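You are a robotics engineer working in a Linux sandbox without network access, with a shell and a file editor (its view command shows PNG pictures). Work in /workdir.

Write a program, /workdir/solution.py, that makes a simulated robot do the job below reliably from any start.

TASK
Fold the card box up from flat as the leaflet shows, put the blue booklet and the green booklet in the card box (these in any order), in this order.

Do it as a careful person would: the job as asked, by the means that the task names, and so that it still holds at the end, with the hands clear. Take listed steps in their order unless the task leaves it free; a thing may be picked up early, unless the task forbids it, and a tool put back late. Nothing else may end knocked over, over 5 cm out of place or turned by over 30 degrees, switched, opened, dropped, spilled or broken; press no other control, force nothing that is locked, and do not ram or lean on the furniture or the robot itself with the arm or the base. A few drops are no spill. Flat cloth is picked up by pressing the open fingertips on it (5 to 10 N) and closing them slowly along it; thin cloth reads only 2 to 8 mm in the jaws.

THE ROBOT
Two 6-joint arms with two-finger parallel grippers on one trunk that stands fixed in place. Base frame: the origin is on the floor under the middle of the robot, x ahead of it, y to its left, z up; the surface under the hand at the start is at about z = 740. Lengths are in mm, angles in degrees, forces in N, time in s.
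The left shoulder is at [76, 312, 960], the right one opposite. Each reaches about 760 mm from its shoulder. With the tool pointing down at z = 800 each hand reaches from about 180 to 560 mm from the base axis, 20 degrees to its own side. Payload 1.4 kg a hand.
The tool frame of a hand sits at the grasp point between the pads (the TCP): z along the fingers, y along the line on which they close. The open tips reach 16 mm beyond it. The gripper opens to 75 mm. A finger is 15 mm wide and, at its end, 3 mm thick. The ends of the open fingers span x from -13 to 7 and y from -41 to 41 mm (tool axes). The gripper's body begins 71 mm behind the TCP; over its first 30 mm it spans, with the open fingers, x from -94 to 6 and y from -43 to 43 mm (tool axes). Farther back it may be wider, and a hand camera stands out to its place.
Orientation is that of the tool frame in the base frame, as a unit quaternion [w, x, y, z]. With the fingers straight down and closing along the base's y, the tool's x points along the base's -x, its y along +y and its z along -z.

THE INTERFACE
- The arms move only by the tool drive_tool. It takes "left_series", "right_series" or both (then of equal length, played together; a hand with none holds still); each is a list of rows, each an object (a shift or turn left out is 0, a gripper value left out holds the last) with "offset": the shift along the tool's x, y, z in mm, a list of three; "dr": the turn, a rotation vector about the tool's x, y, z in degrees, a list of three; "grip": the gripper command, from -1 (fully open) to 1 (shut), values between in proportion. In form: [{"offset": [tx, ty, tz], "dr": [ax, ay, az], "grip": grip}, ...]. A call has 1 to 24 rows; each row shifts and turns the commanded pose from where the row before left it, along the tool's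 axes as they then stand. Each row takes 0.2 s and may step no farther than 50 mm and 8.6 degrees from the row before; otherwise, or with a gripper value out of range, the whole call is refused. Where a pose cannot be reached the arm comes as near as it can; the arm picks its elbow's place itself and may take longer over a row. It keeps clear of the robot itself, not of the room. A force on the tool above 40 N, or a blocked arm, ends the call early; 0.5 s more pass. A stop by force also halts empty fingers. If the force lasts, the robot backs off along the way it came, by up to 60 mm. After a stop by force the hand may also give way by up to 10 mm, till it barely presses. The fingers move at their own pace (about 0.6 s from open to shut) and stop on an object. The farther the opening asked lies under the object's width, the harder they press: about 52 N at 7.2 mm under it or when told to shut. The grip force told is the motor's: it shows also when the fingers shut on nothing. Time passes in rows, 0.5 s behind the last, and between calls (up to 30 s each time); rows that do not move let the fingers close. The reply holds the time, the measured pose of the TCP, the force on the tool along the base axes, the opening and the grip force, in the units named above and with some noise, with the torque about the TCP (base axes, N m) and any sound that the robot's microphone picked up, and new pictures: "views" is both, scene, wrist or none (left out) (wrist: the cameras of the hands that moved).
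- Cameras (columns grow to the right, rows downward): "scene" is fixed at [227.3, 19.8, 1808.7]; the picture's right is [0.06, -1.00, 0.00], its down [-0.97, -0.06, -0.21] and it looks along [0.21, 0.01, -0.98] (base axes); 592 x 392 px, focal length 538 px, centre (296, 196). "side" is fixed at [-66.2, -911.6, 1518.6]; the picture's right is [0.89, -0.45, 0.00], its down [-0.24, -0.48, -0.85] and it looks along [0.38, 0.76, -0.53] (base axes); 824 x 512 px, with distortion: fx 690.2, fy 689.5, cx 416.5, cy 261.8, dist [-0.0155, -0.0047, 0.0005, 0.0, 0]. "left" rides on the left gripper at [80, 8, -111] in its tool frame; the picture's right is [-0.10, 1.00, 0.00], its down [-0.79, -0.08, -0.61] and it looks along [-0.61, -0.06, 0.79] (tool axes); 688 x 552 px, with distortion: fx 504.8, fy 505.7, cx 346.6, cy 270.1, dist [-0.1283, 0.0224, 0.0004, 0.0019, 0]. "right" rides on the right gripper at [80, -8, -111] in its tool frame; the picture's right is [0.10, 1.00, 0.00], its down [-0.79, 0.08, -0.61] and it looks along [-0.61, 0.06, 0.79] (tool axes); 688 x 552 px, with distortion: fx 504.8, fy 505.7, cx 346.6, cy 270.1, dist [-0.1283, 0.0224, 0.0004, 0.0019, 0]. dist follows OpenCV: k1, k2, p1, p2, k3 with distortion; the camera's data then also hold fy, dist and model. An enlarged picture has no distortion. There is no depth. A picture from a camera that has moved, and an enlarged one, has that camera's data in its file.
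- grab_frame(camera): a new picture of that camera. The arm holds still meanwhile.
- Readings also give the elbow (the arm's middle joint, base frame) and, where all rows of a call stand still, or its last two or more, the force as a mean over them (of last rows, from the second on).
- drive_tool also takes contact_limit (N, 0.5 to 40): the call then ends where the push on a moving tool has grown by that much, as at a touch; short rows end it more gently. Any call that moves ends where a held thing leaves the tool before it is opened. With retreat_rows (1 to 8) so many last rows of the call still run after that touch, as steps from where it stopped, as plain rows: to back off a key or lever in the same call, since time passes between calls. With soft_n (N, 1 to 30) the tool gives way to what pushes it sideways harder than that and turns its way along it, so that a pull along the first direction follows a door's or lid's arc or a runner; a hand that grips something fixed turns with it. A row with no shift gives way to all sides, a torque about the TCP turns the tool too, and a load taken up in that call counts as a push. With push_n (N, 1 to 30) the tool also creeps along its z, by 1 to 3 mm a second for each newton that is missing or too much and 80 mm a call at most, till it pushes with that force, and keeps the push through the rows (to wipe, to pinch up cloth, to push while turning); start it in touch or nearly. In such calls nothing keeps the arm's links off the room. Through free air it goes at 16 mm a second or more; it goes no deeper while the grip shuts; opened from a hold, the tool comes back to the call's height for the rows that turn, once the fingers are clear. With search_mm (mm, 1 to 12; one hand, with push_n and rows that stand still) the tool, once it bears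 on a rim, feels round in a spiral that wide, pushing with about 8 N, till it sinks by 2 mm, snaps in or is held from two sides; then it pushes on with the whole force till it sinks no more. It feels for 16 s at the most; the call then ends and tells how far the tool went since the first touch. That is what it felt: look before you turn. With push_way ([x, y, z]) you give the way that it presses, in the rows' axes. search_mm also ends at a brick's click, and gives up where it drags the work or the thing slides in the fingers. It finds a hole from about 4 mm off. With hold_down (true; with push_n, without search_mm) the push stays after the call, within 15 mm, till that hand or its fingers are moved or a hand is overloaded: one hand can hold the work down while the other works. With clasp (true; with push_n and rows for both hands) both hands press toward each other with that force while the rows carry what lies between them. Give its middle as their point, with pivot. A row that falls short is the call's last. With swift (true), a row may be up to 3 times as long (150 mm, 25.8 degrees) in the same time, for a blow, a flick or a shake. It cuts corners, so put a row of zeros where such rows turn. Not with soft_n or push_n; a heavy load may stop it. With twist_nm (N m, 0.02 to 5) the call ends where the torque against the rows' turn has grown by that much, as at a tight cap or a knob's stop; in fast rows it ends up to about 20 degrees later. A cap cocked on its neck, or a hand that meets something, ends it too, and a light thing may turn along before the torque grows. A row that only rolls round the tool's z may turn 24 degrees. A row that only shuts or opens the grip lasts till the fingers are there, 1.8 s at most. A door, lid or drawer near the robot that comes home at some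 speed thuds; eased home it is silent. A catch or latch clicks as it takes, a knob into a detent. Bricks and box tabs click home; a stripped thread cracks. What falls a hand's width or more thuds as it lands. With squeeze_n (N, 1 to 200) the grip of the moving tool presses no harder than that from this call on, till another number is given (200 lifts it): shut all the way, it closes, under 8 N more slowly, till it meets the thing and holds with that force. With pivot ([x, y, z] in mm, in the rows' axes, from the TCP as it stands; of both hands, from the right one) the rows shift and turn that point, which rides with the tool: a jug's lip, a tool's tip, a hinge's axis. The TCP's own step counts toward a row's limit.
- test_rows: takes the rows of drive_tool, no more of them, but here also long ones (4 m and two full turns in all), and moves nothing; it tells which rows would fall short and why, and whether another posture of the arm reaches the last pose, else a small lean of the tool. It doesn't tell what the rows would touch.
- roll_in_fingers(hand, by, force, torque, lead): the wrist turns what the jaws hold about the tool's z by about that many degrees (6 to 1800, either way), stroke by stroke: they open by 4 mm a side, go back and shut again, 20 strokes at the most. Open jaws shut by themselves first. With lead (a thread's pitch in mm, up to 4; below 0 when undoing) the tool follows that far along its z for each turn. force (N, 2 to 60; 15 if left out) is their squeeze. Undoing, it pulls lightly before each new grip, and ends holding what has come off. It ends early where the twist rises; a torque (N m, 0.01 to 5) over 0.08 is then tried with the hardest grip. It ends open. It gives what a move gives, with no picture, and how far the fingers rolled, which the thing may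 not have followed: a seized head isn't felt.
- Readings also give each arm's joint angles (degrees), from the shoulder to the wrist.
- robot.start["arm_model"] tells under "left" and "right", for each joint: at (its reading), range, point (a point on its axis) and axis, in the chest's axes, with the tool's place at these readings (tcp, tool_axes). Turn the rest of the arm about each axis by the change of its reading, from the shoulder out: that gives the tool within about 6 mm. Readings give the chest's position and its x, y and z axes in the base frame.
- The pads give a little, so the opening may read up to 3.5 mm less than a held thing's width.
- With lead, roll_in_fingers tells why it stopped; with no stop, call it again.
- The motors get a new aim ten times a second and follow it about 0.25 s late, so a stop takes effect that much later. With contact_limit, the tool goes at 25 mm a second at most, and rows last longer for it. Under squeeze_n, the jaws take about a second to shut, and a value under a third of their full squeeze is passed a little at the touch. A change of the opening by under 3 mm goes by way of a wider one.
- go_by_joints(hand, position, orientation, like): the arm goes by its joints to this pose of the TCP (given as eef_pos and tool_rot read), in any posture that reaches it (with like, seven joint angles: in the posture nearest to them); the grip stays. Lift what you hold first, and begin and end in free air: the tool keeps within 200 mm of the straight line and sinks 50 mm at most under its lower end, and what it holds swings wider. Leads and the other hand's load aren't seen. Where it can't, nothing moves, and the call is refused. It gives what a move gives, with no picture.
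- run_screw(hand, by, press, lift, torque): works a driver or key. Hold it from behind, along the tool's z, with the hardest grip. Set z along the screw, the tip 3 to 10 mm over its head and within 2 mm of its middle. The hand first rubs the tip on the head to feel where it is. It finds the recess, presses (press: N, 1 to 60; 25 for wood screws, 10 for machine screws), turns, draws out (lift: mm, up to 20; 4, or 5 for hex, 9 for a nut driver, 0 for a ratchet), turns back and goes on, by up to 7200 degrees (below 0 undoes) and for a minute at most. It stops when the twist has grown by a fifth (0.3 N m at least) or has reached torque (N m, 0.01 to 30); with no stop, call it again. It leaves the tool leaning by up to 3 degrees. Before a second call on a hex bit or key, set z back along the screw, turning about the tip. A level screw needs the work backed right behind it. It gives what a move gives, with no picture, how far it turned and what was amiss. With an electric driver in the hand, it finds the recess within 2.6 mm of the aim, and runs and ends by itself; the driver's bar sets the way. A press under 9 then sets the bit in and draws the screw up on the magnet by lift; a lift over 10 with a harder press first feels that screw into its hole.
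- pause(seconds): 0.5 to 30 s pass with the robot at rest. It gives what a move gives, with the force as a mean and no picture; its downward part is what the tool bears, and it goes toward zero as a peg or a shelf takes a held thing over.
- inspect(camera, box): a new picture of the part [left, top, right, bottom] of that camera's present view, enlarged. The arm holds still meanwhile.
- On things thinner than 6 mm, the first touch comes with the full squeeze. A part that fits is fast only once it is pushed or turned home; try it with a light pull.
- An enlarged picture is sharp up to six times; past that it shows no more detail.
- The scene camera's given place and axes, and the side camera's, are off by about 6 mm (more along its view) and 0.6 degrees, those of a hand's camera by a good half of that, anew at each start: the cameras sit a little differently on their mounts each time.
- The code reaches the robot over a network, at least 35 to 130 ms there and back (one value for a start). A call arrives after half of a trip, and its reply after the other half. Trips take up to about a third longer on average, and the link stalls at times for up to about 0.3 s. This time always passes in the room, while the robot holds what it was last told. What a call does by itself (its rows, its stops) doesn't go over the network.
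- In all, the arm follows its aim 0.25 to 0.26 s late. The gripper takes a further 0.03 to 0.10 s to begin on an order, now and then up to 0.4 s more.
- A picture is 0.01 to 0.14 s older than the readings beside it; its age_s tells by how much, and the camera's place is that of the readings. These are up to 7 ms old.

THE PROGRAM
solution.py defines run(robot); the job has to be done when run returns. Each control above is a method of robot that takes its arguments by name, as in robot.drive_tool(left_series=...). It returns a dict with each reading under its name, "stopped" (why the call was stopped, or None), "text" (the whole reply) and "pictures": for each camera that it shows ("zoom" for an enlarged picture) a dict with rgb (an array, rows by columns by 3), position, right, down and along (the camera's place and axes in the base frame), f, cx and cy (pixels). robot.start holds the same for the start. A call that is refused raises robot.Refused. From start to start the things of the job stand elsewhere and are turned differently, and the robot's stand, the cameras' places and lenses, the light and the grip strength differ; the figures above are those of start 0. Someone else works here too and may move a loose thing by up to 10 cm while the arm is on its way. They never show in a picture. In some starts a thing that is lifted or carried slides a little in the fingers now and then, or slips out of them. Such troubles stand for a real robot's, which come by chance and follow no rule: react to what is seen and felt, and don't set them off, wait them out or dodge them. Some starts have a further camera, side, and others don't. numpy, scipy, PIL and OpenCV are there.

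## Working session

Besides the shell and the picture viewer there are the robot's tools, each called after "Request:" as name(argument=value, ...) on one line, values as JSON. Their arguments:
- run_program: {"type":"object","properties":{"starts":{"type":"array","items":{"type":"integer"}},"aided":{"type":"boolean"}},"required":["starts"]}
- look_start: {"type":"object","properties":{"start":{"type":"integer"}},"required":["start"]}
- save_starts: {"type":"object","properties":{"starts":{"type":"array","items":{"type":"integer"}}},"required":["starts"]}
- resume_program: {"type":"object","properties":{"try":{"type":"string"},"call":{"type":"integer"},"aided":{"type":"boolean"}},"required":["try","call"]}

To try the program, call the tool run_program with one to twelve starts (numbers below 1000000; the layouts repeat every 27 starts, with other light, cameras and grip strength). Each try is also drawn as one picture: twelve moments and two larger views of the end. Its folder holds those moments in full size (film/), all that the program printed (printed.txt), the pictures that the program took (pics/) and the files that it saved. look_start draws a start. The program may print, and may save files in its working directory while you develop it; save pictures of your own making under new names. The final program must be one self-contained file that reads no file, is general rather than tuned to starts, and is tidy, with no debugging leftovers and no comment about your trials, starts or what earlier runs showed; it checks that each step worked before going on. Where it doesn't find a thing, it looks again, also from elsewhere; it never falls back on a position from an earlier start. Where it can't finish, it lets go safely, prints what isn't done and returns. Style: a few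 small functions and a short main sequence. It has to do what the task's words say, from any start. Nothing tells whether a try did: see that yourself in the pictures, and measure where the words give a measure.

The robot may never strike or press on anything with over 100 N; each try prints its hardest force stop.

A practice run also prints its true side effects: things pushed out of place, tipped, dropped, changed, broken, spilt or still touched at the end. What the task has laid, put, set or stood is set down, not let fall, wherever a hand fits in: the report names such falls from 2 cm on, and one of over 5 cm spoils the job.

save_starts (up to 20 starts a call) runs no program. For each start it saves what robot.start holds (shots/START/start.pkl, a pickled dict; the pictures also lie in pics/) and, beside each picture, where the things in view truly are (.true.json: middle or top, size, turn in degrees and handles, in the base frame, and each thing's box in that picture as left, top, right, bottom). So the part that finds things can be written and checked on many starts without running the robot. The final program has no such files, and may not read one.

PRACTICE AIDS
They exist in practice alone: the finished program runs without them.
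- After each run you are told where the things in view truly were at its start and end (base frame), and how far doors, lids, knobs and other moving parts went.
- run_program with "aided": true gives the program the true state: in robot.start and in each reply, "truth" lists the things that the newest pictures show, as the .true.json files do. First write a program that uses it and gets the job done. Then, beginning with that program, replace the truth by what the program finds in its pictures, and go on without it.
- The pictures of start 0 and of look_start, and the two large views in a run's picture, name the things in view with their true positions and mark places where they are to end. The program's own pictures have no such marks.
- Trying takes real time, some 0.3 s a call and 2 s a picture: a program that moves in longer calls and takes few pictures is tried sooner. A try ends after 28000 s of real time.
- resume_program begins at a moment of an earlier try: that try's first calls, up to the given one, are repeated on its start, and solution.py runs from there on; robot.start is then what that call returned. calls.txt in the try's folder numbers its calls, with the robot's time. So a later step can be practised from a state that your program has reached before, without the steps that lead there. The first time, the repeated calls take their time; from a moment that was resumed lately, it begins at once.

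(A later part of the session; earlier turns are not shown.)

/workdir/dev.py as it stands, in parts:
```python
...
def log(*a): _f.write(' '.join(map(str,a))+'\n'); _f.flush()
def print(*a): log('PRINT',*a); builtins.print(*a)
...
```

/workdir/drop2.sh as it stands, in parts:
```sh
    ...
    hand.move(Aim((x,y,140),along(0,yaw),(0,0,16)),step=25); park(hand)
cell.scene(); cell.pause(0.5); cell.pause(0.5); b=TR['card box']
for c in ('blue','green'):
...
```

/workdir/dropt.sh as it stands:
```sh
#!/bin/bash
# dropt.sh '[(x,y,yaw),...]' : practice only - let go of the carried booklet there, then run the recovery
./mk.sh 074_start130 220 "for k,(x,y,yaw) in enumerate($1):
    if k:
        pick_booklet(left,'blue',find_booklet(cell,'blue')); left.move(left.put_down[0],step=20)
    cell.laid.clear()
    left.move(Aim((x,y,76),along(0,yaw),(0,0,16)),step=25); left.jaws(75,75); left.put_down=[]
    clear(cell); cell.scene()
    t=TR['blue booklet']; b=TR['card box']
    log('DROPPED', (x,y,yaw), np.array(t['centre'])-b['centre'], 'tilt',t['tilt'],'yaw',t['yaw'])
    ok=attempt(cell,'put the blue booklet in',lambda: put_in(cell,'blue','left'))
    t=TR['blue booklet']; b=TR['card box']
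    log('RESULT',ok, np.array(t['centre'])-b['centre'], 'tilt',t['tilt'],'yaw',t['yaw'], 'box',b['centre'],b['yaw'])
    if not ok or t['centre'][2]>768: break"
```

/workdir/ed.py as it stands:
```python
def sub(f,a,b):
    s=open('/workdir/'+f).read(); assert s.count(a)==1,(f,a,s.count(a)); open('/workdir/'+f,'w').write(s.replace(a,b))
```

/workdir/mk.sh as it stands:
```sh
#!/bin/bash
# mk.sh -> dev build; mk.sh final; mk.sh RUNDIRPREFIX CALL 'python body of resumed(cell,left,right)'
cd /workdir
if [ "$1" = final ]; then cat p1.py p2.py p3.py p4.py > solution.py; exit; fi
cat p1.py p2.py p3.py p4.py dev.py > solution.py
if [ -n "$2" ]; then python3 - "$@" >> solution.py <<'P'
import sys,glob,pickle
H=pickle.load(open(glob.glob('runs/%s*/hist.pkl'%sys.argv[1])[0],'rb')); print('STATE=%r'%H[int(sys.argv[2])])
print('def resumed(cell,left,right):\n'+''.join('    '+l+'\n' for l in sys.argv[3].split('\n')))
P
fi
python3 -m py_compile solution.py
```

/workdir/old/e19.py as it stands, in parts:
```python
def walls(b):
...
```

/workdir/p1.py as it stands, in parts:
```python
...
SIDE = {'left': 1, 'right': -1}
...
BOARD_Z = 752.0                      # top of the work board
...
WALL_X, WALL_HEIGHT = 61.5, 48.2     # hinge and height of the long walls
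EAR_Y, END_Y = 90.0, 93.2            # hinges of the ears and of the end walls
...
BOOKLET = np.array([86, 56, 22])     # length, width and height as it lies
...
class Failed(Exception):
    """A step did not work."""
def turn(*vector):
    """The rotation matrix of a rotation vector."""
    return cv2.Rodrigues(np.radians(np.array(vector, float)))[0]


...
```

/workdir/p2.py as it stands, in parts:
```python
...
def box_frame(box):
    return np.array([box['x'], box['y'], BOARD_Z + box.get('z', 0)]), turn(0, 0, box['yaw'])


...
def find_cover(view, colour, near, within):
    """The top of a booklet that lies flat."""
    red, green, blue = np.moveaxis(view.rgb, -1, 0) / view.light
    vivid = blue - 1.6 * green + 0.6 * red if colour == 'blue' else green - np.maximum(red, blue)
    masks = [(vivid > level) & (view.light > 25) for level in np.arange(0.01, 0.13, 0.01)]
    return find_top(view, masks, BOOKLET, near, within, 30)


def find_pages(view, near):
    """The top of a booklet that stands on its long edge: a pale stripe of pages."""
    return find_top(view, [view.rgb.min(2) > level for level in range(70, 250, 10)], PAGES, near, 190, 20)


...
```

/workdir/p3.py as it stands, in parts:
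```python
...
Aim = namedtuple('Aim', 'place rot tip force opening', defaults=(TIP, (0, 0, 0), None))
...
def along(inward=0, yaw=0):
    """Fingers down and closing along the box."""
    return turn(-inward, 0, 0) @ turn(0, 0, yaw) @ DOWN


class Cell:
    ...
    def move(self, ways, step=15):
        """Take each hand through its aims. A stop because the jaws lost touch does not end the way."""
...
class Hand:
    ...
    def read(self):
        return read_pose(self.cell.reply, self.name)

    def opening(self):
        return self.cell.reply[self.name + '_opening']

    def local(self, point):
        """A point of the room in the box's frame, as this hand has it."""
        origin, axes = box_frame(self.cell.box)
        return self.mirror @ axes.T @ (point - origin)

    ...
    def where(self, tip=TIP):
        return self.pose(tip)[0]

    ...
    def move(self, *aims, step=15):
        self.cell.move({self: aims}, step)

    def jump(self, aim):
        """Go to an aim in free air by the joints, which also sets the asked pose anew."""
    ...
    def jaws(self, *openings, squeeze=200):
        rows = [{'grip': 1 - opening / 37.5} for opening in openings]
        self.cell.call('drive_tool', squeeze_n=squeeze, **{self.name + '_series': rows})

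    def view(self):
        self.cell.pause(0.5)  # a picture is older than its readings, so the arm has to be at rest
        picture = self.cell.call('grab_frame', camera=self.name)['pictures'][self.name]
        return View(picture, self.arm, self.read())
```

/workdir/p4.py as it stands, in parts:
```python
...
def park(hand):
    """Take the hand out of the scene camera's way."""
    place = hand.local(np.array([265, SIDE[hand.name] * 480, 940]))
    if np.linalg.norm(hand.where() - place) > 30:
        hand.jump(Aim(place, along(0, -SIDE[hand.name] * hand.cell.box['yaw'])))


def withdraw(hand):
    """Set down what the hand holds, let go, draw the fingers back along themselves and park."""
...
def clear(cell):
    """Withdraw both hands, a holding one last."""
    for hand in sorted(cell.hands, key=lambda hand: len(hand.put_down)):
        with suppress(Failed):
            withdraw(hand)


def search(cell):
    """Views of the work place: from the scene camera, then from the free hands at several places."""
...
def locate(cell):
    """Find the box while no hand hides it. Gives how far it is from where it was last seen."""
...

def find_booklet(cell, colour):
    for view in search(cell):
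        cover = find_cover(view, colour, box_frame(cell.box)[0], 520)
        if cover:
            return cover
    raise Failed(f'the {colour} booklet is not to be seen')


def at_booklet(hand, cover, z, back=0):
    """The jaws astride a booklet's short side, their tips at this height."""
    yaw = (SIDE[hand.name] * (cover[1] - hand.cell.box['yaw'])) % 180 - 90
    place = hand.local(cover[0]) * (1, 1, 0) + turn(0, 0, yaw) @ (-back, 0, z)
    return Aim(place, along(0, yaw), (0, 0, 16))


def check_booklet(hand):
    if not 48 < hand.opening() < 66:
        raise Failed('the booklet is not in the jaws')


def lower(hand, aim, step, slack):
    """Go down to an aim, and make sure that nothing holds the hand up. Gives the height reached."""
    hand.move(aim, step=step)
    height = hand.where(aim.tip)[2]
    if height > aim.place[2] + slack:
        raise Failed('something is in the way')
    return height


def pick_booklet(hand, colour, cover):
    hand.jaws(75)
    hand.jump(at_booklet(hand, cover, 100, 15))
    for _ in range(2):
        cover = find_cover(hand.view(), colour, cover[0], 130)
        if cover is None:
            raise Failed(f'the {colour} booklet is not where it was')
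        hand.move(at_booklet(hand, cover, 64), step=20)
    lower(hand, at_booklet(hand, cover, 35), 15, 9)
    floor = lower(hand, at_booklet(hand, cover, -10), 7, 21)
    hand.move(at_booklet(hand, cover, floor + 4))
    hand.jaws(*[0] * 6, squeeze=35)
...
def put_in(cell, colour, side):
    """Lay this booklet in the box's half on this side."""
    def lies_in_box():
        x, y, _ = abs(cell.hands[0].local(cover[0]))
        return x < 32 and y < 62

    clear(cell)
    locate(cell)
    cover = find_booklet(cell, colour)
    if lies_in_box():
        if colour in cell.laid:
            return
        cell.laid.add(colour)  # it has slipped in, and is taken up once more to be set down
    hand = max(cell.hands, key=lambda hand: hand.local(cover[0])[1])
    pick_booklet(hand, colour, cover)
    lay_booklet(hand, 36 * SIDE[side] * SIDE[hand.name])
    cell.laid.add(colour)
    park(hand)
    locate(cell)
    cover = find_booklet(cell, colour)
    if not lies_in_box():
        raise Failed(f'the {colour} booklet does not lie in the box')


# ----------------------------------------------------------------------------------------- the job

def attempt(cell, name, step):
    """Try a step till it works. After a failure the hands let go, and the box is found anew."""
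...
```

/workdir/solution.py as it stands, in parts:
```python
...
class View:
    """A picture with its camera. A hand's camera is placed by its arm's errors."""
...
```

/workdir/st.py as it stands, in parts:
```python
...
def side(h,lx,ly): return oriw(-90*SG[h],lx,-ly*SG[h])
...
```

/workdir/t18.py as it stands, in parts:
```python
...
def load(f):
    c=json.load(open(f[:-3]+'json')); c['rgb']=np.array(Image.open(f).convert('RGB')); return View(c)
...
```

```bash
cd /workdir && python3 - <<'E'
from ed import sub
sub('p2.py','PAGES, near, 190, 20)','PAGES, near, 190, 16)')
s=open('p4.py').read()
a=s.index('def find_booklet('); b=s.index('# ----------------------------------------------------------------------------------------- the job')
new='''def find_booklet(cell, colour):
    """The middle of the booklet's top, and the direction of its short side."""
    for view in search(cell):
        near = box_frame(cell.box)[0]
        top = find_cover(view, colour, near, 520) or find_pages(view, near)
        if top:
            return top
    raise Failed(f'the {colour} booklet is not to be seen')


def stands_on_edge(top):
    return top[0][2] > BOARD_Z + BOOKLET[2]


def outside_by(place):
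    """How far a place in the box's frame lies outside its walls."""
    return max(abs(place[0]) - WALL_X, abs(place[1]) - END_Y)


def at_booklet(hand, top, z, back=0):
    """The jaws astride a booklet's short side, their tips at this height."""
    yaw = (SIDE[hand.name] * (top[1] - hand.cell.box['yaw'])) % 180 - 90
    place = hand.local(top[0]) * (1, 1, 0) + turn(0, 0, yaw) @ (-back, 0, z)
    if outside_by(place) < 0 and not stands_on_edge(top):
        place[1] = np.clip(place[1], -42, 42)  # the open fingers just pass the end walls
    return Aim(place, along(0, yaw), (0, 0, 16))


def check_booklet(hand, width=BOOKLET[1]):
    if abs(hand.opening() - width) > 6:
        raise Failed('the booklet is not in the jaws')


def lower(hand, aim, step, slack):
    """Go down to an aim, and make sure that nothing holds the hand up. Gives the height reached."""
    hand.move(aim, step=step)
    height = hand.where(aim.tip)[2]
    if height > aim.place[2] + slack:
        raise Failed('something is in the way')
    return height


def lay_flat(hand, pages):
    """Take a booklet that stands on edge to a free place beside the box, and lean it over there."""
    at = lambda z, lean: Aim((0, 215, z), along(lean), (0, 0, 16))
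    hand.jaws(40)
    hand.jump(at_booklet(hand, pages, 110))
    hand.move(at_booklet(hand, pages, 70))
    height = lower(hand, at_booklet(hand, pages, 40), 7, 14)
    hand.move(at_booklet(hand, pages, height + 1))
    hand.jaws(*[0] * 6, squeeze=35)
    check_booklet(hand, BOOKLET[2])
    hand.put_down = [at_booklet(hand, pages, height + 65), at(height + 65, 0), at(height + 10, 40), at(0.77 * height + 7, 40)]
    withdraw(hand)


def draw_box_away(hand):
    """Hook the shut fingers into the box and draw it away from this hand's side."""
    at = lambda y, z: Aim((0, y, z), along(), (0, 0, 16), opening=0)
    hand.jump(at(-60, 100))
    hand.move(at(-60, 70), at(-60, 70))
    lower(hand, at(-60, 34), 10, 9)
    hand.move(at(-125, 34), at(-115, 34), at(-115, 100), step=10)


def free_booklet(hand, top):
    """Make sure that the booklet lies flat and that the fingers have room beside it."""
    aim = at_booklet(hand, top, 0)
    fingers = [aim.place + aim.rot @ (x, y, 0) for x in (-13, 7) for y in (-43, 43)]
    if stands_on_edge(top):
        lay_flat(hand, top)
        raise Failed('it stood on edge')
    if outside_by(aim.place) > 0 and min(map(outside_by, fingers)) < 6:
        draw_box_away(hand)
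        raise Failed('it lay too near the box')


def pick_booklet(hand, colour, cover):
    hand.jaws(75)
    hand.jump(at_booklet(hand, cover, 100, 15))
    for _ in range(2):
        cover = find_cover(hand.view(), colour, cover[0], 130)
        if cover is None:
            raise Failed(f'the {colour} booklet is not where it was')
        hand.move(at_booklet(hand, cover, 64), step=20)
    lower(hand, at_booklet(hand, cover, 35), 15, 9)
    floor = lower(hand, at_booklet(hand, cover, -10), 7, 21)
    hand.move(at_booklet(hand, cover, floor + 4))
    hand.jaws(*[0] * 6, squeeze=35)
    check_booklet(hand)
    hand.put_down = [at_booklet(hand, cover, z) for z in (76, floor + 4)]


def lay_booklet(hand, y):
    """Lift the booklet over the wall and set it down at this place along the box."""
    at = lambda z, back=0: Aim((-back, y, z), along(), (0, 0, 16))
    hand.move(hand.put_down[0], step=20)
    check_booklet(hand)
    hand.move(at(76), step=25)
    check_booklet(hand)
    hand.put_down.insert(0, at(76))
    lower(hand, at(28), 15, 14)
    hand.move(at(5), step=6)
    check_booklet(hand)
    hand.put_down = []
    hand.jaws(*[min(hand.opening() + 8, 75)] * 2)
    hand.move(at(70), at(100, 15), step=20)


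def lies_in_box(cell, top):
    return outside_by(cell.hands[0].local(top[0])) < -25 and not stands_on_edge(top)


def put_in(cell, colour, side):
    """Lay this booklet in the box's half on this side."""
    clear(cell)
    locate(cell)
    top = find_booklet(cell, colour)
    if lies_in_box(cell, top):
        if colour in cell.laid:
            return
        cell.laid.add(colour)  # it has slipped in, and is taken up once more to be set down
    hand = max(cell.hands, key=lambda hand: hand.local(top[0])[1])
    free_booklet(hand, top)
    pick_booklet(hand, colour, top)
    lay_booklet(hand, 36 * SIDE[side] * SIDE[hand.name])
    cell.laid.add(colour)
    park(hand)
    locate(cell)
    if not lies_in_box(cell, find_booklet(cell, colour)):
        raise Failed(f'the {colour} booklet does not lie in the box')


'''
open('p4.py','w').write(s[:a]+new+s[b:])
E
cat > rec.sh <<'E'
#!/bin/bash
# rec.sh RUN CALL ORDER : practice only - run the booklet steps from a dropped state
./mk.sh $1 $2 "for c,side in $3:
    ok=attempt(cell,'put the '+c+' booklet in',lambda: put_in(cell,c,side))
    t=TR[c+' booklet']; b=TR['card box']
    log('RESULT',c,ok, np.array(t['centre'])-b['centre'], 'tilt',t['tilt'],'yaw',t['yaw'], 'box',b['centre'],b['yaw'])"
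E
chmod +x rec.sh; python3 -c "
import pickle;print(sorted(pickle.load(open('runs/082_start130/hist.pkl','rb')))[-3:])"; tail -3 runs/082_start130/calls.txt; ./rec.sh 082_start130 244 "(('blue','left'),('green','right'))"
```

```text
[242, 243, 244]
243 394.0 s grab_frame
244 395.1 s pause
245 396.2 s pause
```

Request:
resume_program(try="082_start130", call=244, aided=true)

```text
start 130: the program ran to its end; ended at 467 s after 59 calls; force stops 0; side effects: none; picture: runs/084_start130/film.png
truly, at the start (base frame, mm): card box middle [412.0, 23.0, 753.0], turned -90.0 degrees; blue booklet middle [470.0, 339.0, 763.0], turned -42.0 degrees; card box inside top [416.0, 23.0, 755.0], turned -90.0 degrees; green booklet middle [458.0, -266.0, 763.0], turned 7.0 degrees; card box right front ear middle [328.0, -94.0, 753.0], turned to 0.0 degrees (shut 90.0, open 0.0); card box left front ear middle [328.0, 140.0, 753.0], turned to 0.0 degrees (shut 90.0, open 0.0); card box right outer wall middle [412.0, -95.0, 753.0], turned to 0.0 degrees (shut 90.0, open 0.0); card box right wall top middle [412.0, -122.0, 753.0], turned to 0.0 degrees (shut 90.0, open 0.0); card box right inner wall middle [412.0, -149.0, 753.0], turned to 0.0 degrees (shut 90.0, open 0.0); card box left outer wall middle [412.0, 140.0, 753.0], turned to 0.0 degrees (shut 90.0, open 0.0); card box front wall middle [326.0, 23.0, 753.0], turned to 0.0 degrees (shut 90.0, open 0.0); card box left wall top middle [412.0, 168.0, 753.0], turned to 0.0 degrees (shut 90.0, open 0.0); card box left inner wall middle [412.0, 195.0, 753.0], turned to 0.0 degrees (shut 90.0, open 0.0); blue work board middle [402.0, 23.0, 746.0], turned -90.0 degrees; card box right back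 ear middle [496.0, -94.0, 753.0], turned to 0.0 degrees (shut 90.0, open 0.0); card box left back ear middle [496.0, 140.0, 753.0], turned to 0.0 degrees (shut 90.0, open 0.0)
truly, at the end (base frame, mm): card box middle [365.0, 28.0, 753.0], turned -88.0 degrees; blue booklet middle [369.0, 65.0, 766.0], turned 92.0 degrees; card box inside top [369.0, 28.0, 755.0], turned -88.0 degrees; green booklet middle [368.0, -8.0, 766.0], turned -88.0 degrees; blue paste cloth middle [582.0, -620.0, 767.0], its own corners [[643.0, -620.0, 755.0], [602.0, -696.0, 746.0], [651.0, -654.0, 746.0], [542.0, -529.0, 741.0]], 20% lying open; card box left wall top middle [362.0, 118.0, 802.0], turned to 80.9 degrees (shut 90.0, open 0.0); card box left outer wall middle [362.0, 121.0, 778.0], turned to 89.5 degrees (shut 90.0, open 0.0); card box left inner wall middle [362.0, 114.0, 779.0], turned to 98.2 degrees (shut 90.0, open 0.0); card box left back ear middle [397.0, 119.0, 776.0], turned to 89.5 degrees (shut 90.0, open 0.0)
truly, parts that move: card box right front ear turns from 90 (shut) to 0 (open) degrees: 0 at the start, 0 to 89.5 on the way, 89.5 at the end; card box left front ear turns from 90 (shut) to 0 (open) degrees: 0 at the start, 0 to 89.5 on the way, 89.5 at the end; card box right outer wall turns from 90 (shut) to 0 (open) degrees: 0 at the start, 0 to 89.5 on the way, 89.5 at the end; card box right wall top turns from 90 (shut) to 0 (open) degrees: 0 at the start, 0 to 81.2 on the way, 81.2 at the end; card box right inner wall turns from 90 (shut) to 0 (open) degrees: 0 at the start, 0 to 97.9 on the way, 97.8 at the end; card box left outer wall turns from 90 (shut) to 0 (open) degrees: 0 at the start, 0 to 89.5 on the way, 89.5 at the end; card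 box front wall turns from 90 (shut) to 0 (open) degrees: 0 at the start, 0 to 89.8 on the way, 89.7 at the end; card box left wall top turns from 90 (shut) to 0 (open) degrees: 0 at the start, 0 to 80.9 on the way, 80.9 at the end
Trying to put the blue booklet in: it stood on edge
```

```bash
cd /workdir && r=$(ls -d runs/*_start130 | tail -1); echo $r; cut -c1-100 $r/log.txt | head -32; grep -E "RESULT|PRINT|STOP" $r/log.txt | cut -c1-130
```

```text
runs/084_start130
245 FIT n [245, 249]  [363.4 17.2 2.2] box[-1.6 -0.8 0.2]
246 COVER blue None
247 lay_flat:3 l op39.8 lwt80 low89 liw98 lbe89 rwt81 box[-1.6 -0.8 0.2]
248 lay_flat:4 l [4 114 111] e [0 -2 1] op39.8 bw89 fw89 riw97 row89 box[-1.6 -0.8 0.2]
249 lay_flat:5 l [5 113 73] e [0 -3 3] op39.8  box[-1.6 -0.8 0.2]
250 lower:2 l [5 113 50] e [0 -2 10] op39.8  box[-1.6 -0.8 0.2]
251 lay_flat:7 l [5 114 51] e [0 -2 0] op40.1  box[-1.6 -0.8 0.2]
252 lay_flat:8 l op22.0  box[-1.6 -0.8 0.2]
253 withdraw:5 l [0 216 46] e [0 1 1] op22.0  box[-1.6 -0.8 0.2]
254 withdraw:8 l op50.1  box[-1.6 -0.8 0.2]
255 withdraw:11 l [-6 252 109] e [-1 -2 -1] op49.6  box[-1.6 -0.8 0.2]
256 park:4 l [-79 468 188] e [2 2 0] op49.6  box[-1.6 -0.8 0.2]
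PRINT Trying to put the blue booklet in: it stood on edge
257 FIT n [261, 271]  [363.1 17 2.2] box[-1.2 -0.6 0.2]
258 FIT n [268, 266]  [362.9 17 2.1] box[-1 -0.6 0.3]
259 COVER blue [358.9 239.9 774] err [0.5 -1.5] 0 z 763.0 tilt 180
260 pick_book:1 l op75.0  box[-1.2 -0.6 0.3]
261 pick_book:2 l [-9 222 101] e [2 -1 1] op75.0  box[-1.2 -0.6 0.3]
263 COVER blue [354.6 238.6 774] err [4.8 -0.2] 0 z 763.0 tilt 180
264 pick_book:7 l [0 220 65] e [0 -2 1] op75.0 lfe89 box[-1.2 -0.6 0.3]
266 COVER blue [355 238.4 774] err [4.4 0] 0 z 763.0 tilt 180
267 pick_book:7 l [0 221 65] e [0 -1 1] op75.0  box[-1.2 -0.6 0.3]
268 lower:2 l [1 221 36] e [1 0 1] op75.0  box[-1.2 -0.6 0.3]
269 lower:2 l [1 221 -1] e [1 -1 9] op75.0  box[-1.2 -0.6 0.3]
270 pick_book:10 l [-2 221 0] e [-2 0 -3] op75.0  box[-1.2 -0.6 0.3]
271 pick_book:11 l op56.1  box[-1.2 -0.6 0.3]
272 lay_bookl:3 l [-2 222 72] e [-2 1 -4] op56.1  box[-1.2 -0.6 0.3]
273 lay_bookl:5 l [0 38 75] e [0 2 -1] op56.1  box[-1.2 -0.6 0.3]
274 lower:2 l [1 37 28] e [1 1 0] op56.1  box[-1.2 -0.6 0.3]
275 lay_bookl:9 l [0 38 6] e [0 2 1] op56.1  box[-1.2 -0.6 0.3]
276 lay_bookl:12 l op63.9  box[-0.2 3.4 0.3]
277 lay_bookl:13 l [-14 37 98] e [1 1 -2] op63.9  box[-0.2 3.4 0.3]
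PRINT Trying to put the blue booklet in: it stood on edge
RESULT blue True [4 37 13] tilt 180 yaw 92.0 box [365.0, 28.0, 753.0] -88.0
RESULT green True [3 -36 13] tilt 180 yaw -88.0 box [365.0, 28.0, 753.0] -88.0
```

```bash
cd /workdir; ./rec.sh 081_start130 244 "(('green','right'),('blue','left'))"
```

```text
(no output)
```

Request:
resume_program(try="081_start130", call=244, aided=true)

```text
start 130: the program ran to its end; ended at 459 s after 54 calls; force stops 0; side effects: pocket blue was dropped, not set down; blue booklet was let fall 7 cm into its place; picture: runs/085_start130/film.png
truly, at the start (base frame, mm): card box middle [412.0, 23.0, 753.0], turned -90.0 degrees; blue booklet middle [470.0, 339.0, 763.0], turned -42.0 degrees; card box inside top [416.0, 23.0, 755.0], turned -90.0 degrees; green booklet middle [458.0, -266.0, 763.0], turned 7.0 degrees; card box right front ear middle [328.0, -94.0, 753.0], turned to 0.0 degrees (shut 90.0, open 0.0); card box left front ear middle [328.0, 140.0, 753.0], turned to 0.0 degrees (shut 90.0, open 0.0); card box right outer wall middle [412.0, -95.0, 753.0], turned to 0.0 degrees (shut 90.0, open 0.0); card box right wall top middle [412.0, -122.0, 753.0], turned to 0.0 degrees (shut 90.0, open 0.0); card box right inner wall middle [412.0, -149.0, 753.0], turned to 0.0 degrees (shut 90.0, open 0.0); card box left outer wall middle [412.0, 140.0, 753.0], turned to 0.0 degrees (shut 90.0, open 0.0); card box front wall middle [326.0, 23.0, 753.0], turned to 0.0 degrees (shut 90.0, open 0.0); card box left wall top middle [412.0, 168.0, 753.0], turned to 0.0 degrees (shut 90.0, open 0.0); card box left inner wall middle [412.0, 195.0, 753.0], turned to 0.0 degrees (shut 90.0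, open 0.0); blue work board middle [402.0, 23.0, 746.0], turned -90.0 degrees; card box right back ear middle [496.0, -94.0, 753.0], turned to 0.0 degrees (shut 90.0, open 0.0); card box left back ear middle [496.0, 140.0, 753.0], turned to 0.0 degrees (shut 90.0, open 0.0)
truly, at the end (base frame, mm): card box middle [362.0, 29.0, 753.0], turned -89.0 degrees; blue booklet middle [377.0, 37.0, 766.0], turned 90.0 degrees; card box inside top [366.0, 29.0, 755.0], turned -89.0 degrees; green booklet middle [366.0, -14.0, 778.0], turned 90.0 degrees; blue paste cloth middle [582.0, -620.0, 767.0], its own corners [[643.0, -620.0, 755.0], [602.0, -696.0, 746.0], [651.0, -654.0, 746.0], [542.0, -529.0, 741.0]], 20% lying open; card box left wall top middle [361.0, 119.0, 802.0], turned to 80.8 degrees (shut 90.0, open 0.0); card box left outer wall middle [361.0, 122.0, 778.0], turned to 89.5 degrees (shut 90.0, open 0.0); card box left inner wall middle [361.0, 115.0, 779.0], turned to 98.2 degrees (shut 90.0, open 0.0); card box left back ear middle [395.0, 119.0, 776.0], turned to 89.5 degrees (shut 90.0, open 0.0)
truly, parts that move: card box right front ear turns from 90 (shut) to 0 (open) degrees: 0 at the start, 0 to 89.5 on the way, 89.5 at the end; card box left front ear turns from 90 (shut) to 0 (open) degrees: 0 at the start, 0 to 0 on the way, 0 at the end; card box right outer wall turns from 90 (shut) to 0 (open) degrees: 0 at the start, 0 to 89.5 on the way, 89.5 at the end; card box right wall top turns from 90 (shut) to 0 (open) degrees: 0 at the start, 0 to 81.4 on the way, 81.4 at the end; card box right inner wall turns from 90 (shut) to 0 (open) degrees: 0 at the start, 0 to 97.9 on the way, 97.6 at the end; card box left outer wall turns from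 90 (shut) to 0 (open) degrees: 0 at the start, 0 to 89.5 on the way, 89.5 at the end; card box front wall turns from 90 (shut) to 0 (open) degrees: 0 at the start, 0 to 89.8 on the way, 89.6 at the end; card box left wall top turns from 90 (shut) to 0 (open) degrees: 0 at the start, 0 to 80.8 on the way, 80.8 at the end
Trying to put the green booklet in: it stood on edge
Trying to put the blue booklet in: something is in the way
```

```bash
cd /workdir && r=$(ls -d runs/*_start130 | tail -1); echo $r; grep -E "RESULT|PRINT|STOP|lay_flat|COVER" $r/log.txt | cut -c1-100; ./dropt.sh '[(10,125,0),(3,50,4),(10,133,20),(8,70,10),(-20,110,-30),(30,96,35),(0,55,0),(-10,86,-10)]'
```

```text
runs/085_start130
246 COVER green None
247 lay_flat:3 r op40.1 lwt80 low89 liw98 lbe89 rwt81 box[-1.2 -0.7 0.3]
248 lay_flat:4 r [7 65 112] e [-1 -2 2] op40.1 riw97 row89 bw89 fw89 box[-1.2 -0.7 0.3]
249 lay_flat:5 r [7 65 74] e [-1 -1 4] op40.1  box[-1.2 -0.7 0.3]
251 lay_flat:7 r [7 65 52] e [-1 -1 0] op40.1  box[-1.2 -0.7 0.3]
252 lay_flat:8 r op21.9  box[-1.2 -0.7 0.3]
PRINT Trying to put the green booklet in: it stood on edge
259 COVER green [376.8 -202.9 774] err [0.5 -1.6] 0 z 763.0 tilt 0
263 COVER green [373.4 -203.6 774] err [3.9 -0.9] 0 z 763.0 tilt 0
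266 COVER green [373.5 -203.1 774] err [3.8 -1.4] 0 z 763.0 tilt 0
280 COVER green [360.3 -26.7 774] err [6.8 3.1] 0 z 779.0 tilt 31
RESULT green True [4 -40 26] tilt 31 yaw 91.0 box [365.0, 24.0, 753.0] -88.0
282 COVER blue [372 28.8 774] err [4.8 -4.3] 3 z 766.0 tilt 180
286 COVER blue [378 25.6 774] err [-1.3 -1.1] 0 z 766.0 tilt 180
289 COVER blue [379 24.4 774] err [-2.2 0.1] 0 z 766.0 tilt 180
PRINT Trying to put the blue booklet in: something is in the way
298 COVER blue [369.6 32.1 774] err [5.2 -2.6] 0 z 766.0 tilt 180
RESULT blue True [15 8 13] tilt 180 yaw 90.0 box [362.0, 29.0, 753.0] -89.0
```

Request:
resume_program(try="074_start130", call=220, aided=true)

```text
start 130: the program ran to its end; ended at 465 s after 88 calls; force stops 0; side effects: pocket blue is still touched; order box left inner is still touched; pocket blue was dropped, not set down; blue booklet was let fall 6 cm into its place; picture: runs/086_start130/film.png
truly, at the start (base frame, mm): card box middle [412.0, 23.0, 753.0], turned -90.0 degrees; blue booklet middle [470.0, 339.0, 763.0], turned -42.0 degrees; card box inside top [416.0, 23.0, 755.0], turned -90.0 degrees; green booklet middle [458.0, -266.0, 763.0], turned 7.0 degrees; card box right front ear middle [328.0, -94.0, 753.0], turned to 0.0 degrees (shut 90.0, open 0.0); card box left front ear middle [328.0, 140.0, 753.0], turned to 0.0 degrees (shut 90.0, open 0.0); card box right outer wall middle [412.0, -95.0, 753.0], turned to 0.0 degrees (shut 90.0, open 0.0); card box right wall top middle [412.0, -122.0, 753.0], turned to 0.0 degrees (shut 90.0, open 0.0); card box right inner wall middle [412.0, -149.0, 753.0], turned to 0.0 degrees (shut 90.0, open 0.0); card box left outer wall middle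 [412.0, 140.0, 753.0], turned to 0.0 degrees (shut 90.0, open 0.0); card box front wall middle [326.0, 23.0, 753.0], turned to 0.0 degrees (shut 90.0, open 0.0); card box left wall top middle [412.0, 168.0, 753.0], turned to 0.0 degrees (shut 90.0, open 0.0); card box left inner wall middle [412.0, 195.0, 753.0], turned to 0.0 degrees (shut 90.0, open 0.0); blue work board middle [402.0, 23.0, 746.0], turned -90.0 degrees; card box right back ear middle [496.0, -94.0, 753.0], turned to 0.0 degrees (shut 90.0, open 0.0); card box left back ear middle [496.0, 140.0, 753.0], turned to 0.0 degrees (shut 90.0, open 0.0)
truly, at the end (base frame, mm): card box middle [365.0, -5.0, 753.0], turned -86.0 degrees; blue booklet middle [363.0, 44.0, 766.0], turned -83.0 degrees; card box inside top [369.0, -5.0, 755.0], turned -86.0 degrees; green booklet middle [458.0, -266.0, 763.0], turned 7.0 degrees; card box left inner wall middle [359.0, 81.0, 779.0], turned to 98.2 degrees (shut 90.0, open 0.0); card box left wall top middle [359.0, 85.0, 802.0], turned to 80.8 degrees (shut 90.0, open 0.0); card box left outer wall middle [359.0, 88.0, 778.0], turned to 89.5 degrees (shut 90.0, open 0.0); blue work board middle [402.0, 23.0, 746.0], turned -90.0 degrees; card box left back ear middle [394.0, 87.0, 776.0], turned to 89.5 degrees (shut 90.0, open 0.0); card box left front ear middle [324.0, 82.0, 776.0], turned to 89.5 degrees (shut 90.0, open 0.0); card box back wall middle [426.0, -1.0, 778.0], turned to 89.6 degrees (shut 90.0, open 0.0); card box front wall middle [303.0, -9.0, 778.0], turned to 89.7 degrees (shut 90.0, open 0.0); card box right inner wall middle [370.0, -92.0, 779.0], turned to 97.9 degrees (shut 90.0, open 0.0); card box right wall top middle [371.0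, -95.0, 802.0], turned to 81.2 degrees (shut 90.0, open 0.0); card box right outer wall middle [371.0, -99.0, 778.0], turned to 89.5 degrees (shut 90.0, open 0.0); leaflet middle [694.0, -21.0, 873.0], turned -94.0 degrees
truly, parts that move: card box right front ear turns from 90 (shut) to 0 (open) degrees: 0 at the start, 0 to 89.5 on the way, 89.5 at the end; card box left front ear turns from 90 (shut) to 0 (open) degrees: 0 at the start, 0 to 89.5 on the way, 89.5 at the end; card box right outer wall turns from 90 (shut) to 0 (open) degrees: 0 at the start, 0 to 89.5 on the way, 89.5 at the end; card box right wall top turns from 90 (shut) to 0 (open) degrees: 0 at the start, 0 to 81.2 on the way, 81.2 at the end; card box right inner wall turns from 90 (shut) to 0 (open) degrees: 0 at the start, 0 to 97.9 on the way, 97.9 at the end; card box left outer wall turns from 90 (shut) to 0 (open) degrees: 0 at the start, 0 to 89.5 on the way, 89.5 at the end; card box front wall turns from 90 (shut) to 0 (open) degrees: 0 at the start, 0 to 89.8 on the way, 89.7 at the end; card box left wall top turns from 90 (shut) to 0 (open) degrees: 0 at the start, 0 to 80.8 on the way, 80.8 at the end
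Trying to put the blue booklet in: it lay too near the box
Trying to put the blue booklet in: something is in the way
Not done: something is in the way
```

```bash
cd /workdir && r=$(ls -d runs/*_start130 | tail -1); echo $r; grep -E "DROPPED|RESULT|PRINT|STOP" $r/log.txt | cut -c1-110
```

```text
runs/086_start130
DROPPED (10, 125, 0) [10 125 10] tilt 0 yaw -88.0
PRINT Trying to put the blue booklet in: it lay too near the box
RESULT True [2 38 13] tilt 0 yaw -87.0 box [365.0, -9.0, 753.0] -88.0
DROPPED (3, 50, 4) [-1 49 13] tilt 0 yaw -84.0
PRINT Trying to put the blue booklet in: something is in the way
RESULT True [-2 49 13] tilt 0 yaw -83.0 box [365.0, -6.0, 753.0] -86.0
PRINT Not done: something is in the way
```

```bash
cd /workdir && sed -n '/DROPPED (3, 50/,$p' runs/086_start130/log.txt | cut -c1-100; ls runs/086_start130/pics | grep left.png | tail -4
```

```text
DROPPED (3, 50, 4) [-1 49 13] tilt 0 yaw -84.0
280 FIT n [265, 266]  [363.3 -14.9 3] box[-1.2 -0.7 0.4]
281 COVER blue [360.9 34.1 774] err [-0.1 -0.7] -1 z 766.0 tilt 0
282 pick_book:1 l op74.9  box[-1.2 -0.7 0.4]
283 pick_book:2 l [-14 39 101] e [1 -3 1] op74.9  box[-1.2 -0.7 0.4]
285 COVER blue [361.9 34.3 774] err [-1.2 -0.9] -1 z 766.0 tilt 0
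286 pick_book:7 l [-1 41 65] e [-2 -1 1] op74.9  box[-1.2 -0.7 0.4]
288 COVER blue [362.3 33.8 774] err [-1.6 -0.5] 0 z 766.0 tilt 0
289 pick_book:7 l [-1 41 65] e [-3 -1 1] op74.9  box[-1.2 -0.7 0.4]
290 lower:2 l [1 40 37] e [-1 -2 2] op74.9  box[-1.2 -0.7 0.4]
291 lower:2 l [3 40 25] e [1 -2 35] op74.9  box[-0.2 -0.6 0.4]
PRINT Trying to put the blue booklet in: something is in the way
292 withdraw:8 l op74.8  box[-0.2 -0.6 0.4]
293 withdraw:11 l [-3 40 106] e [-1 0 -4] op74.9  box[-0.2 1.4 1.4]
294 park:4 l [-69 502 187] e [3 3 -1] op74.9  box[-0.2 1.4 1.4]
295 FIT n [263, 266]  [363.3 -12.7 4] box[-0.3 -0.9 0.4]
296 FIT n [262, 270]  [363.4 -12.7 4.1] box[-0.4 -0.9 0.3]
297 COVER blue [359.7 36.2 774] err [1 -0.8] 0 z 766.0 tilt 0
RESULT True [-2 49 13] tilt 0 yaw -83.0 box [365.0, -6.0, 753.0] -86.0
298 COVER blue [359.8 35.8 774] err [0.9 -0.4] 0 z 766.0 tilt 0
299 pick_book:1 l op74.9  box[-0.4 -0.9 0.3]
300 pick_book:2 l [-15 38 101] e [0 -4 1] op74.9  box[-0.4 -0.9 0.3]
302 COVER blue [361.1 36.8 774] err [-0.4 -1.4] 0 z 766.0 tilt 0
303 pick_book:7 l [0 41 66] e [-1 -1 2] op74.9  box[-0.4 -0.9 0.3]
305 COVER blue [361.7 35.9 774] err [-1 -0.5] 0 z 766.0 tilt 0
306 pick_book:7 l [1 41 66] e [0 -1 2] op74.9  box[-0.4 -0.9 0.3]
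307 lower:2 l [2 40 38] e [0 -2 3] op74.9  box[-0.4 -0.9 0.3]
308 lower:2 l [3 39 25] e [1 -3 35] op74.9  box[-0.4 0.1 0.3]
PRINT Not done: something is in the way
END 308  [-2 49 13] [93 -261 10]
327_left.png
330_left.png
344_left.png
347_left.png
```

```bash
cd /workdir && python3 - <<'E'
from ed import sub
sub('p4.py',"""    if outside_by(place) < 0 and not stands_on_edge(top):
        place[1] = np.clip(place[1], -42, 42)  # the open fingers just pass the end walls
""","""    if outside_by(place) < 0 and z > 32 and not stands_on_edge(top):
        place[1] = np.clip(place[1], -39, 39)  # so that the open fingers pass the rim
""")
sub('p4.py',"""    floor = lower(hand, at_booklet(hand, cover, -10), 7, 21)
""","""    hand.move(at_booklet(hand, cover, 31))
    floor = lower(hand, at_booklet(hand, cover, -10), 7, 21)
""")
E
./dropt.sh '[(3,50,4),(10,133,20),(8,70,10),(-20,110,-30),(30,96,35),(-10,86,-10),(5,64,15),(0,55,0)]'
```

```text
(no output)
```

Request:
resume_program(try="074_start130", call=220, aided=true)

```text
start 130: the program ran to its end; ended at 787 s after 371 calls; force stops 0; side effects: pocket blue was dropped, not set down; blue booklet was let fall 6 cm into its place; picture: runs/087_start130/film.png
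truly, at the start (base frame, mm): card box middle [412.0, 23.0, 753.0], turned -90.0 degrees; blue booklet middle [470.0, 339.0, 763.0], turned -42.0 degrees; card box inside top [416.0, 23.0, 755.0], turned -90.0 degrees; green booklet middle [458.0, -266.0, 763.0], turned 7.0 degrees; card box right front ear middle [328.0, -94.0, 753.0], turned to 0.0 degrees (shut 90.0, open 0.0); card box left front ear middle [328.0, 140.0, 753.0], turned to 0.0 degrees (shut 90.0, open 0.0); card box right outer wall middle [412.0, -95.0, 753.0], turned to 0.0 degrees (shut 90.0, open 0.0); card box right wall top middle [412.0, -122.0, 753.0], turned to 0.0 degrees (shut 90.0, open 0.0); card box right inner wall middle [412.0, -149.0, 753.0], turned to 0.0 degrees (shut 90.0, open 0.0); card box left outer wall middle [412.0, 140.0, 753.0], turned to 0.0 degrees (shut 90.0, open 0.0); card box front wall middle [326.0, 23.0, 753.0], turned to 0.0 degrees (shut 90.0, open 0.0); card box left wall top middle [412.0, 168.0, 753.0], turned to 0.0 degrees (shut 90.0, open 0.0); card box left inner wall middle [412.0, 195.0, 753.0], turned to 0.0 degrees (shut 90.0, open 0.0); blue work board middle [402.0, 23.0, 746.0], turned -90.0 degrees; card box right back ear middle [496.0, -94.0, 753.0], turned to 0.0 degrees (shut 90.0, open 0.0); card box left back ear middle [496.0, 140.0, 753.0], turned to 0.0 degrees (shut 90.0, open 0.0)
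truly, at the end (base frame, mm): card box middle [369.0, 25.0, 753.0], turned -80.0 degrees; blue booklet middle [361.0, 76.0, 766.0], turned -80.0 degrees; card box inside top [373.0, 26.0, 755.0], turned -80.0 degrees; green booklet middle [458.0, -266.0, 763.0], turned 7.0 degrees; blue paste cloth middle [582.0, -620.0, 767.0], its own corners [[643.0, -620.0, 755.0], [602.0, -696.0, 746.0], [651.0, -654.0, 746.0], [542.0, -529.0, 741.0]], 20% lying open; card box left wall top middle [353.0, 114.0, 802.0], turned to 81.3 degrees (shut 90.0, open 0.0); card box left outer wall middle [352.0, 117.0, 778.0], turned to 89.5 degrees (shut 90.0, open 0.0); card box left front ear middle [319.0, 108.0, 777.0], turned to 89.5 degrees (shut 90.0, open 0.0); card box left back ear middle [387.0, 120.0, 777.0], turned to 89.5 degrees (shut 90.0, open 0.0); card box left inner wall middle [354.0, 110.0, 779.0], turned to 97.8 degrees (shut 90.0, open 0.0)
truly, parts that move: card box right front ear turns from 90 (shut) to 0 (open) degrees: 0 at the start, 0 to 89.5 on the way, 89.5 at the end; card box left front ear turns from 90 (shut) to 0 (open) degrees: 0 at the start, 0 to 89.5 on the way, 89.5 at the end; card box right outer wall turns from 90 (shut) to 0 (open) degrees: 0 at the start, 0 to 89.5 on the way, 89.5 at the end; card box right wall top turns from 90 (shut) to 0 (open) degrees: 0 at the start, 0 to 81.2 on the way, 81.2 at the end; card box right inner wall turns from 90 (shut) to 0 (open) degrees: 0 at the start, 0 to 97.9 on the way, 97.8 at the end; card box left outer wall turns from 90 (shut) to 0 (open) degrees: 0 at the start, 0 to 89.5 on the way, 89.5 at the end; card box front wall turns from 90 (shut) to 0 (open) degrees: 0 at the start, 0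 to 89.8 on the way, 89.3 at the end; card box left wall top turns from 90 (shut) to 0 (open) degrees: 0 at the start, 0 to 81.3 on the way, 81.3 at the end
Trying to put the blue booklet in: something is in the way
Trying to put the blue booklet in: it lay too near the box
Trying to put the blue booklet in: it stood on edge
Trying to put the blue booklet in: it stood on edge
Trying to put the blue booklet in: something is in the way
```

```bash
cd /workdir && r=$(ls -d runs/*_start130 | tail -1); echo $r; grep -E "DROPPED|RESULT|PRINT|STOP" $r/log.txt | cut -c1-110
```

```text
runs/087_start130
DROPPED (3, 50, 4) [6 51 13] tilt 0 yaw -84.0
PRINT Trying to put the blue booklet in: something is in the way
RESULT True [4 51 13] tilt 0 yaw -82.0 box [366.0, 32.0, 753.0] -86.0
DROPPED (10, 133, 20) [-26 183 10] tilt 180 yaw 112.0
RESULT True [1 36 13] tilt 180 yaw 98.0 box [370.0, 46.0, 753.0] -82.0
DROPPED (8, 70, 10) [12 18 13] tilt 0 yaw -80.0
RESULT True [-2 34 13] tilt 0 yaw -82.0 box [370.0, 45.0, 753.0] -82.0
DROPPED (-20, 110, -30) [-21 123 10] tilt 0 yaw -82.0
PRINT Trying to put the blue booklet in: it lay too near the box
RESULT True [-2 38 13] tilt 0 yaw -81.0 box [375.0, 7.0, 753.0] -81.0
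DROPPED (30, 96, 35) [-2 117 27] tilt 90 yaw -71.0
PRINT Trying to put the blue booklet in: it stood on edge
RESULT True [0 38 13] tilt 180 yaw 100.0 box [374.0, 9.0, 753.0] -81.0
DROPPED (-10, 86, -10) [-17 26 13] tilt 0 yaw -84.0
RESULT True [-6 34 13] tilt 0 yaw -80.0 box [374.0, 11.0, 753.0] -80.0
DROPPED (5, 64, 15) [8 37 30] tilt 90 yaw -80.0
PRINT Trying to put the blue booklet in: it stood on edge
RESULT True [0 38 13] tilt 0 yaw -80.0 box [372.0, 14.0, 753.0] -80.0
DROPPED (0, 55, 0) [-8 52 13] tilt 0 yaw -81.0
PRINT Trying to put the blue booklet in: something is in the way
RESULT True [-8 51 13] tilt 0 yaw -80.0 box [369.0, 25.0, 753.0] -80.0
```

```bash
cd /workdir; sed -n '/DROPPED (3, 50/,/DROPPED (10/p' runs/087_start130/log.txt | grep -E "lower|pick_book:(9|1[0-9])|PRINT|COVER" | cut -c1-100; sed -n '/DROPPED (0, 55/,$p' runs/087_start130/log.txt | grep -E "lower|pick_book:(9|1[0-9])|PRINT" | cut -c1-100
```

```text
228 COVER blue [366.2 67.2 774] err [1.3 0.2] 0 z 766.0 tilt 0
232 COVER blue [366.9 68.3 774] err [0.6 -0.9] 0 z 766.0 tilt 0
235 COVER blue [367.6 67.4 774] err [-0.1 0] 0 z 766.0 tilt 0
237 lower:2 l [6 37 38] e [0 -2 3] op75.2  box[-1.2 -0.5 0.2]
238 pick_book:9 l [6 47 31] e [0 -3 0] op75.1  box[0.7 5.5 1.2]
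239 lower:2 l [8 46 24] e [1 -4 34] op75.2  box[0.7 6.5 1.2]
PRINT Trying to put the blue booklet in: something is in the way
245 COVER blue [366 75.1 774] err [1.5 0.3] -1 z 766.0 tilt 0
246 COVER blue [365.8 75.1 774] err [1.6 0.3] -1 z 766.0 tilt 0
250 COVER blue [366.4 77.7 774] err [1 -2.2] 0 z 766.0 tilt 0
253 COVER blue [366.9 76.4 774] err [0.6 -0.9] 0 z 766.0 tilt 0
255 lower:2 l [6 37 38] e [0 -2 3] op75.2  box[-1.1 -0.5 0]
256 pick_book:9 l [6 48 32] e [0 -3 1] op75.2  box[1.9 5.5 2]
257 lower:2 l [9 45 3] e [3 -6 13] op75.1  box[3.8 13.5 4]
258 pick_book:11 l [6 47 5] e [0 -4 -2] op75.2  box[2.8 14.5 4]
259 pick_book:12 l op55.8  box[2.9 12.5 4]
583 lower:2 l [0 38 38] e [0 -1 3] op75.3  box[-1.6 -0.3 0.2]
584 pick_book:9 l [-1 50 30] e [0 -2 -1] op75.3  box[-2.6 7.7 0.2]
585 lower:2 l [0 49 24] e [0 -4 34] op75.3  box[-2.6 7.7 0.2]
PRINT Trying to put the blue booklet in: something is in the way
```

```bash
cd /workdir && grep -h -E "lay_bookl:(3|5|9) " runs/06[2-8]*/log.txt runs/074*/log.txt | grep -o "op[0-9.]*" | sort | uniq -c | tr '\n' ' '
python3 - <<'E'
from ed import sub
sub('p4.py',"""    hand.put_down = [at_booklet(hand, pages, height + 65), at(height + 65, 0), at(height + 10, 40), at(0.77 * height + 7, 40)]
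""","""    hand.put_down = [at_booklet(hand, pages, height + 65), at(height + 65, 0), at(height + 10, 40),
                     at(0.77 * height + 7, 40)]  # where its lower edge meets the board
""")
sub('p4.py',"""    aim = at_booklet(hand, top, 0)
    fingers = [aim.place + aim.rot @ (x, y, 0) for x in (-13, 7) for y in (-43, 43)]
    if stands_on_edge(top):
        lay_flat(hand, top)
        raise Failed('it stood on edge')
""","""    if stands_on_edge(top):
        lay_flat(hand, top)
        raise Failed('it stood on edge')
    aim = at_booklet(hand, top, 0)
    fingers = [aim.place + aim.rot @ (x, y, 0) for x in (-13, 7) for y in (-43, 43)]
""")
sub('p3.py',"""        return View(picture, self.arm, self.read())
""","""        return View(picture, self.arm, self.read())

""") if '        return View(picture, self.arm, self.read())\n\n\n' not in open('p3.py').read()+open('p4.py').read() else None
E
./mk.sh final; echo; awk 'length>120' solution.py; python3 -m py_compile solution.py; python3 -m pyflakes solution.py 2>&1 | head; grep -n -B3 "keeping track" solution.py; wc -l solution.py; mkdir -p old/v76; cp p?.py solution.py old/v76/
```

```text
      9 op55.7       4 op55.8      12 op55.9      32 op56.0      11 op56.1      21 op56.2      12 op56.3       3 op56.4       3 op57.2       1 op57.3       4 op57.4       2 op57.7       1 op58.9       1 op63.3       2 op64.0       1 op64.1       2 op64.2       1 op64.3 
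python3.13: No module named pyflakes
546-        return View(picture, self.arm, self.read())
547-
548-
549:# ------------------------------------------------------------------------ keeping track of the box
1183 solution.py
```

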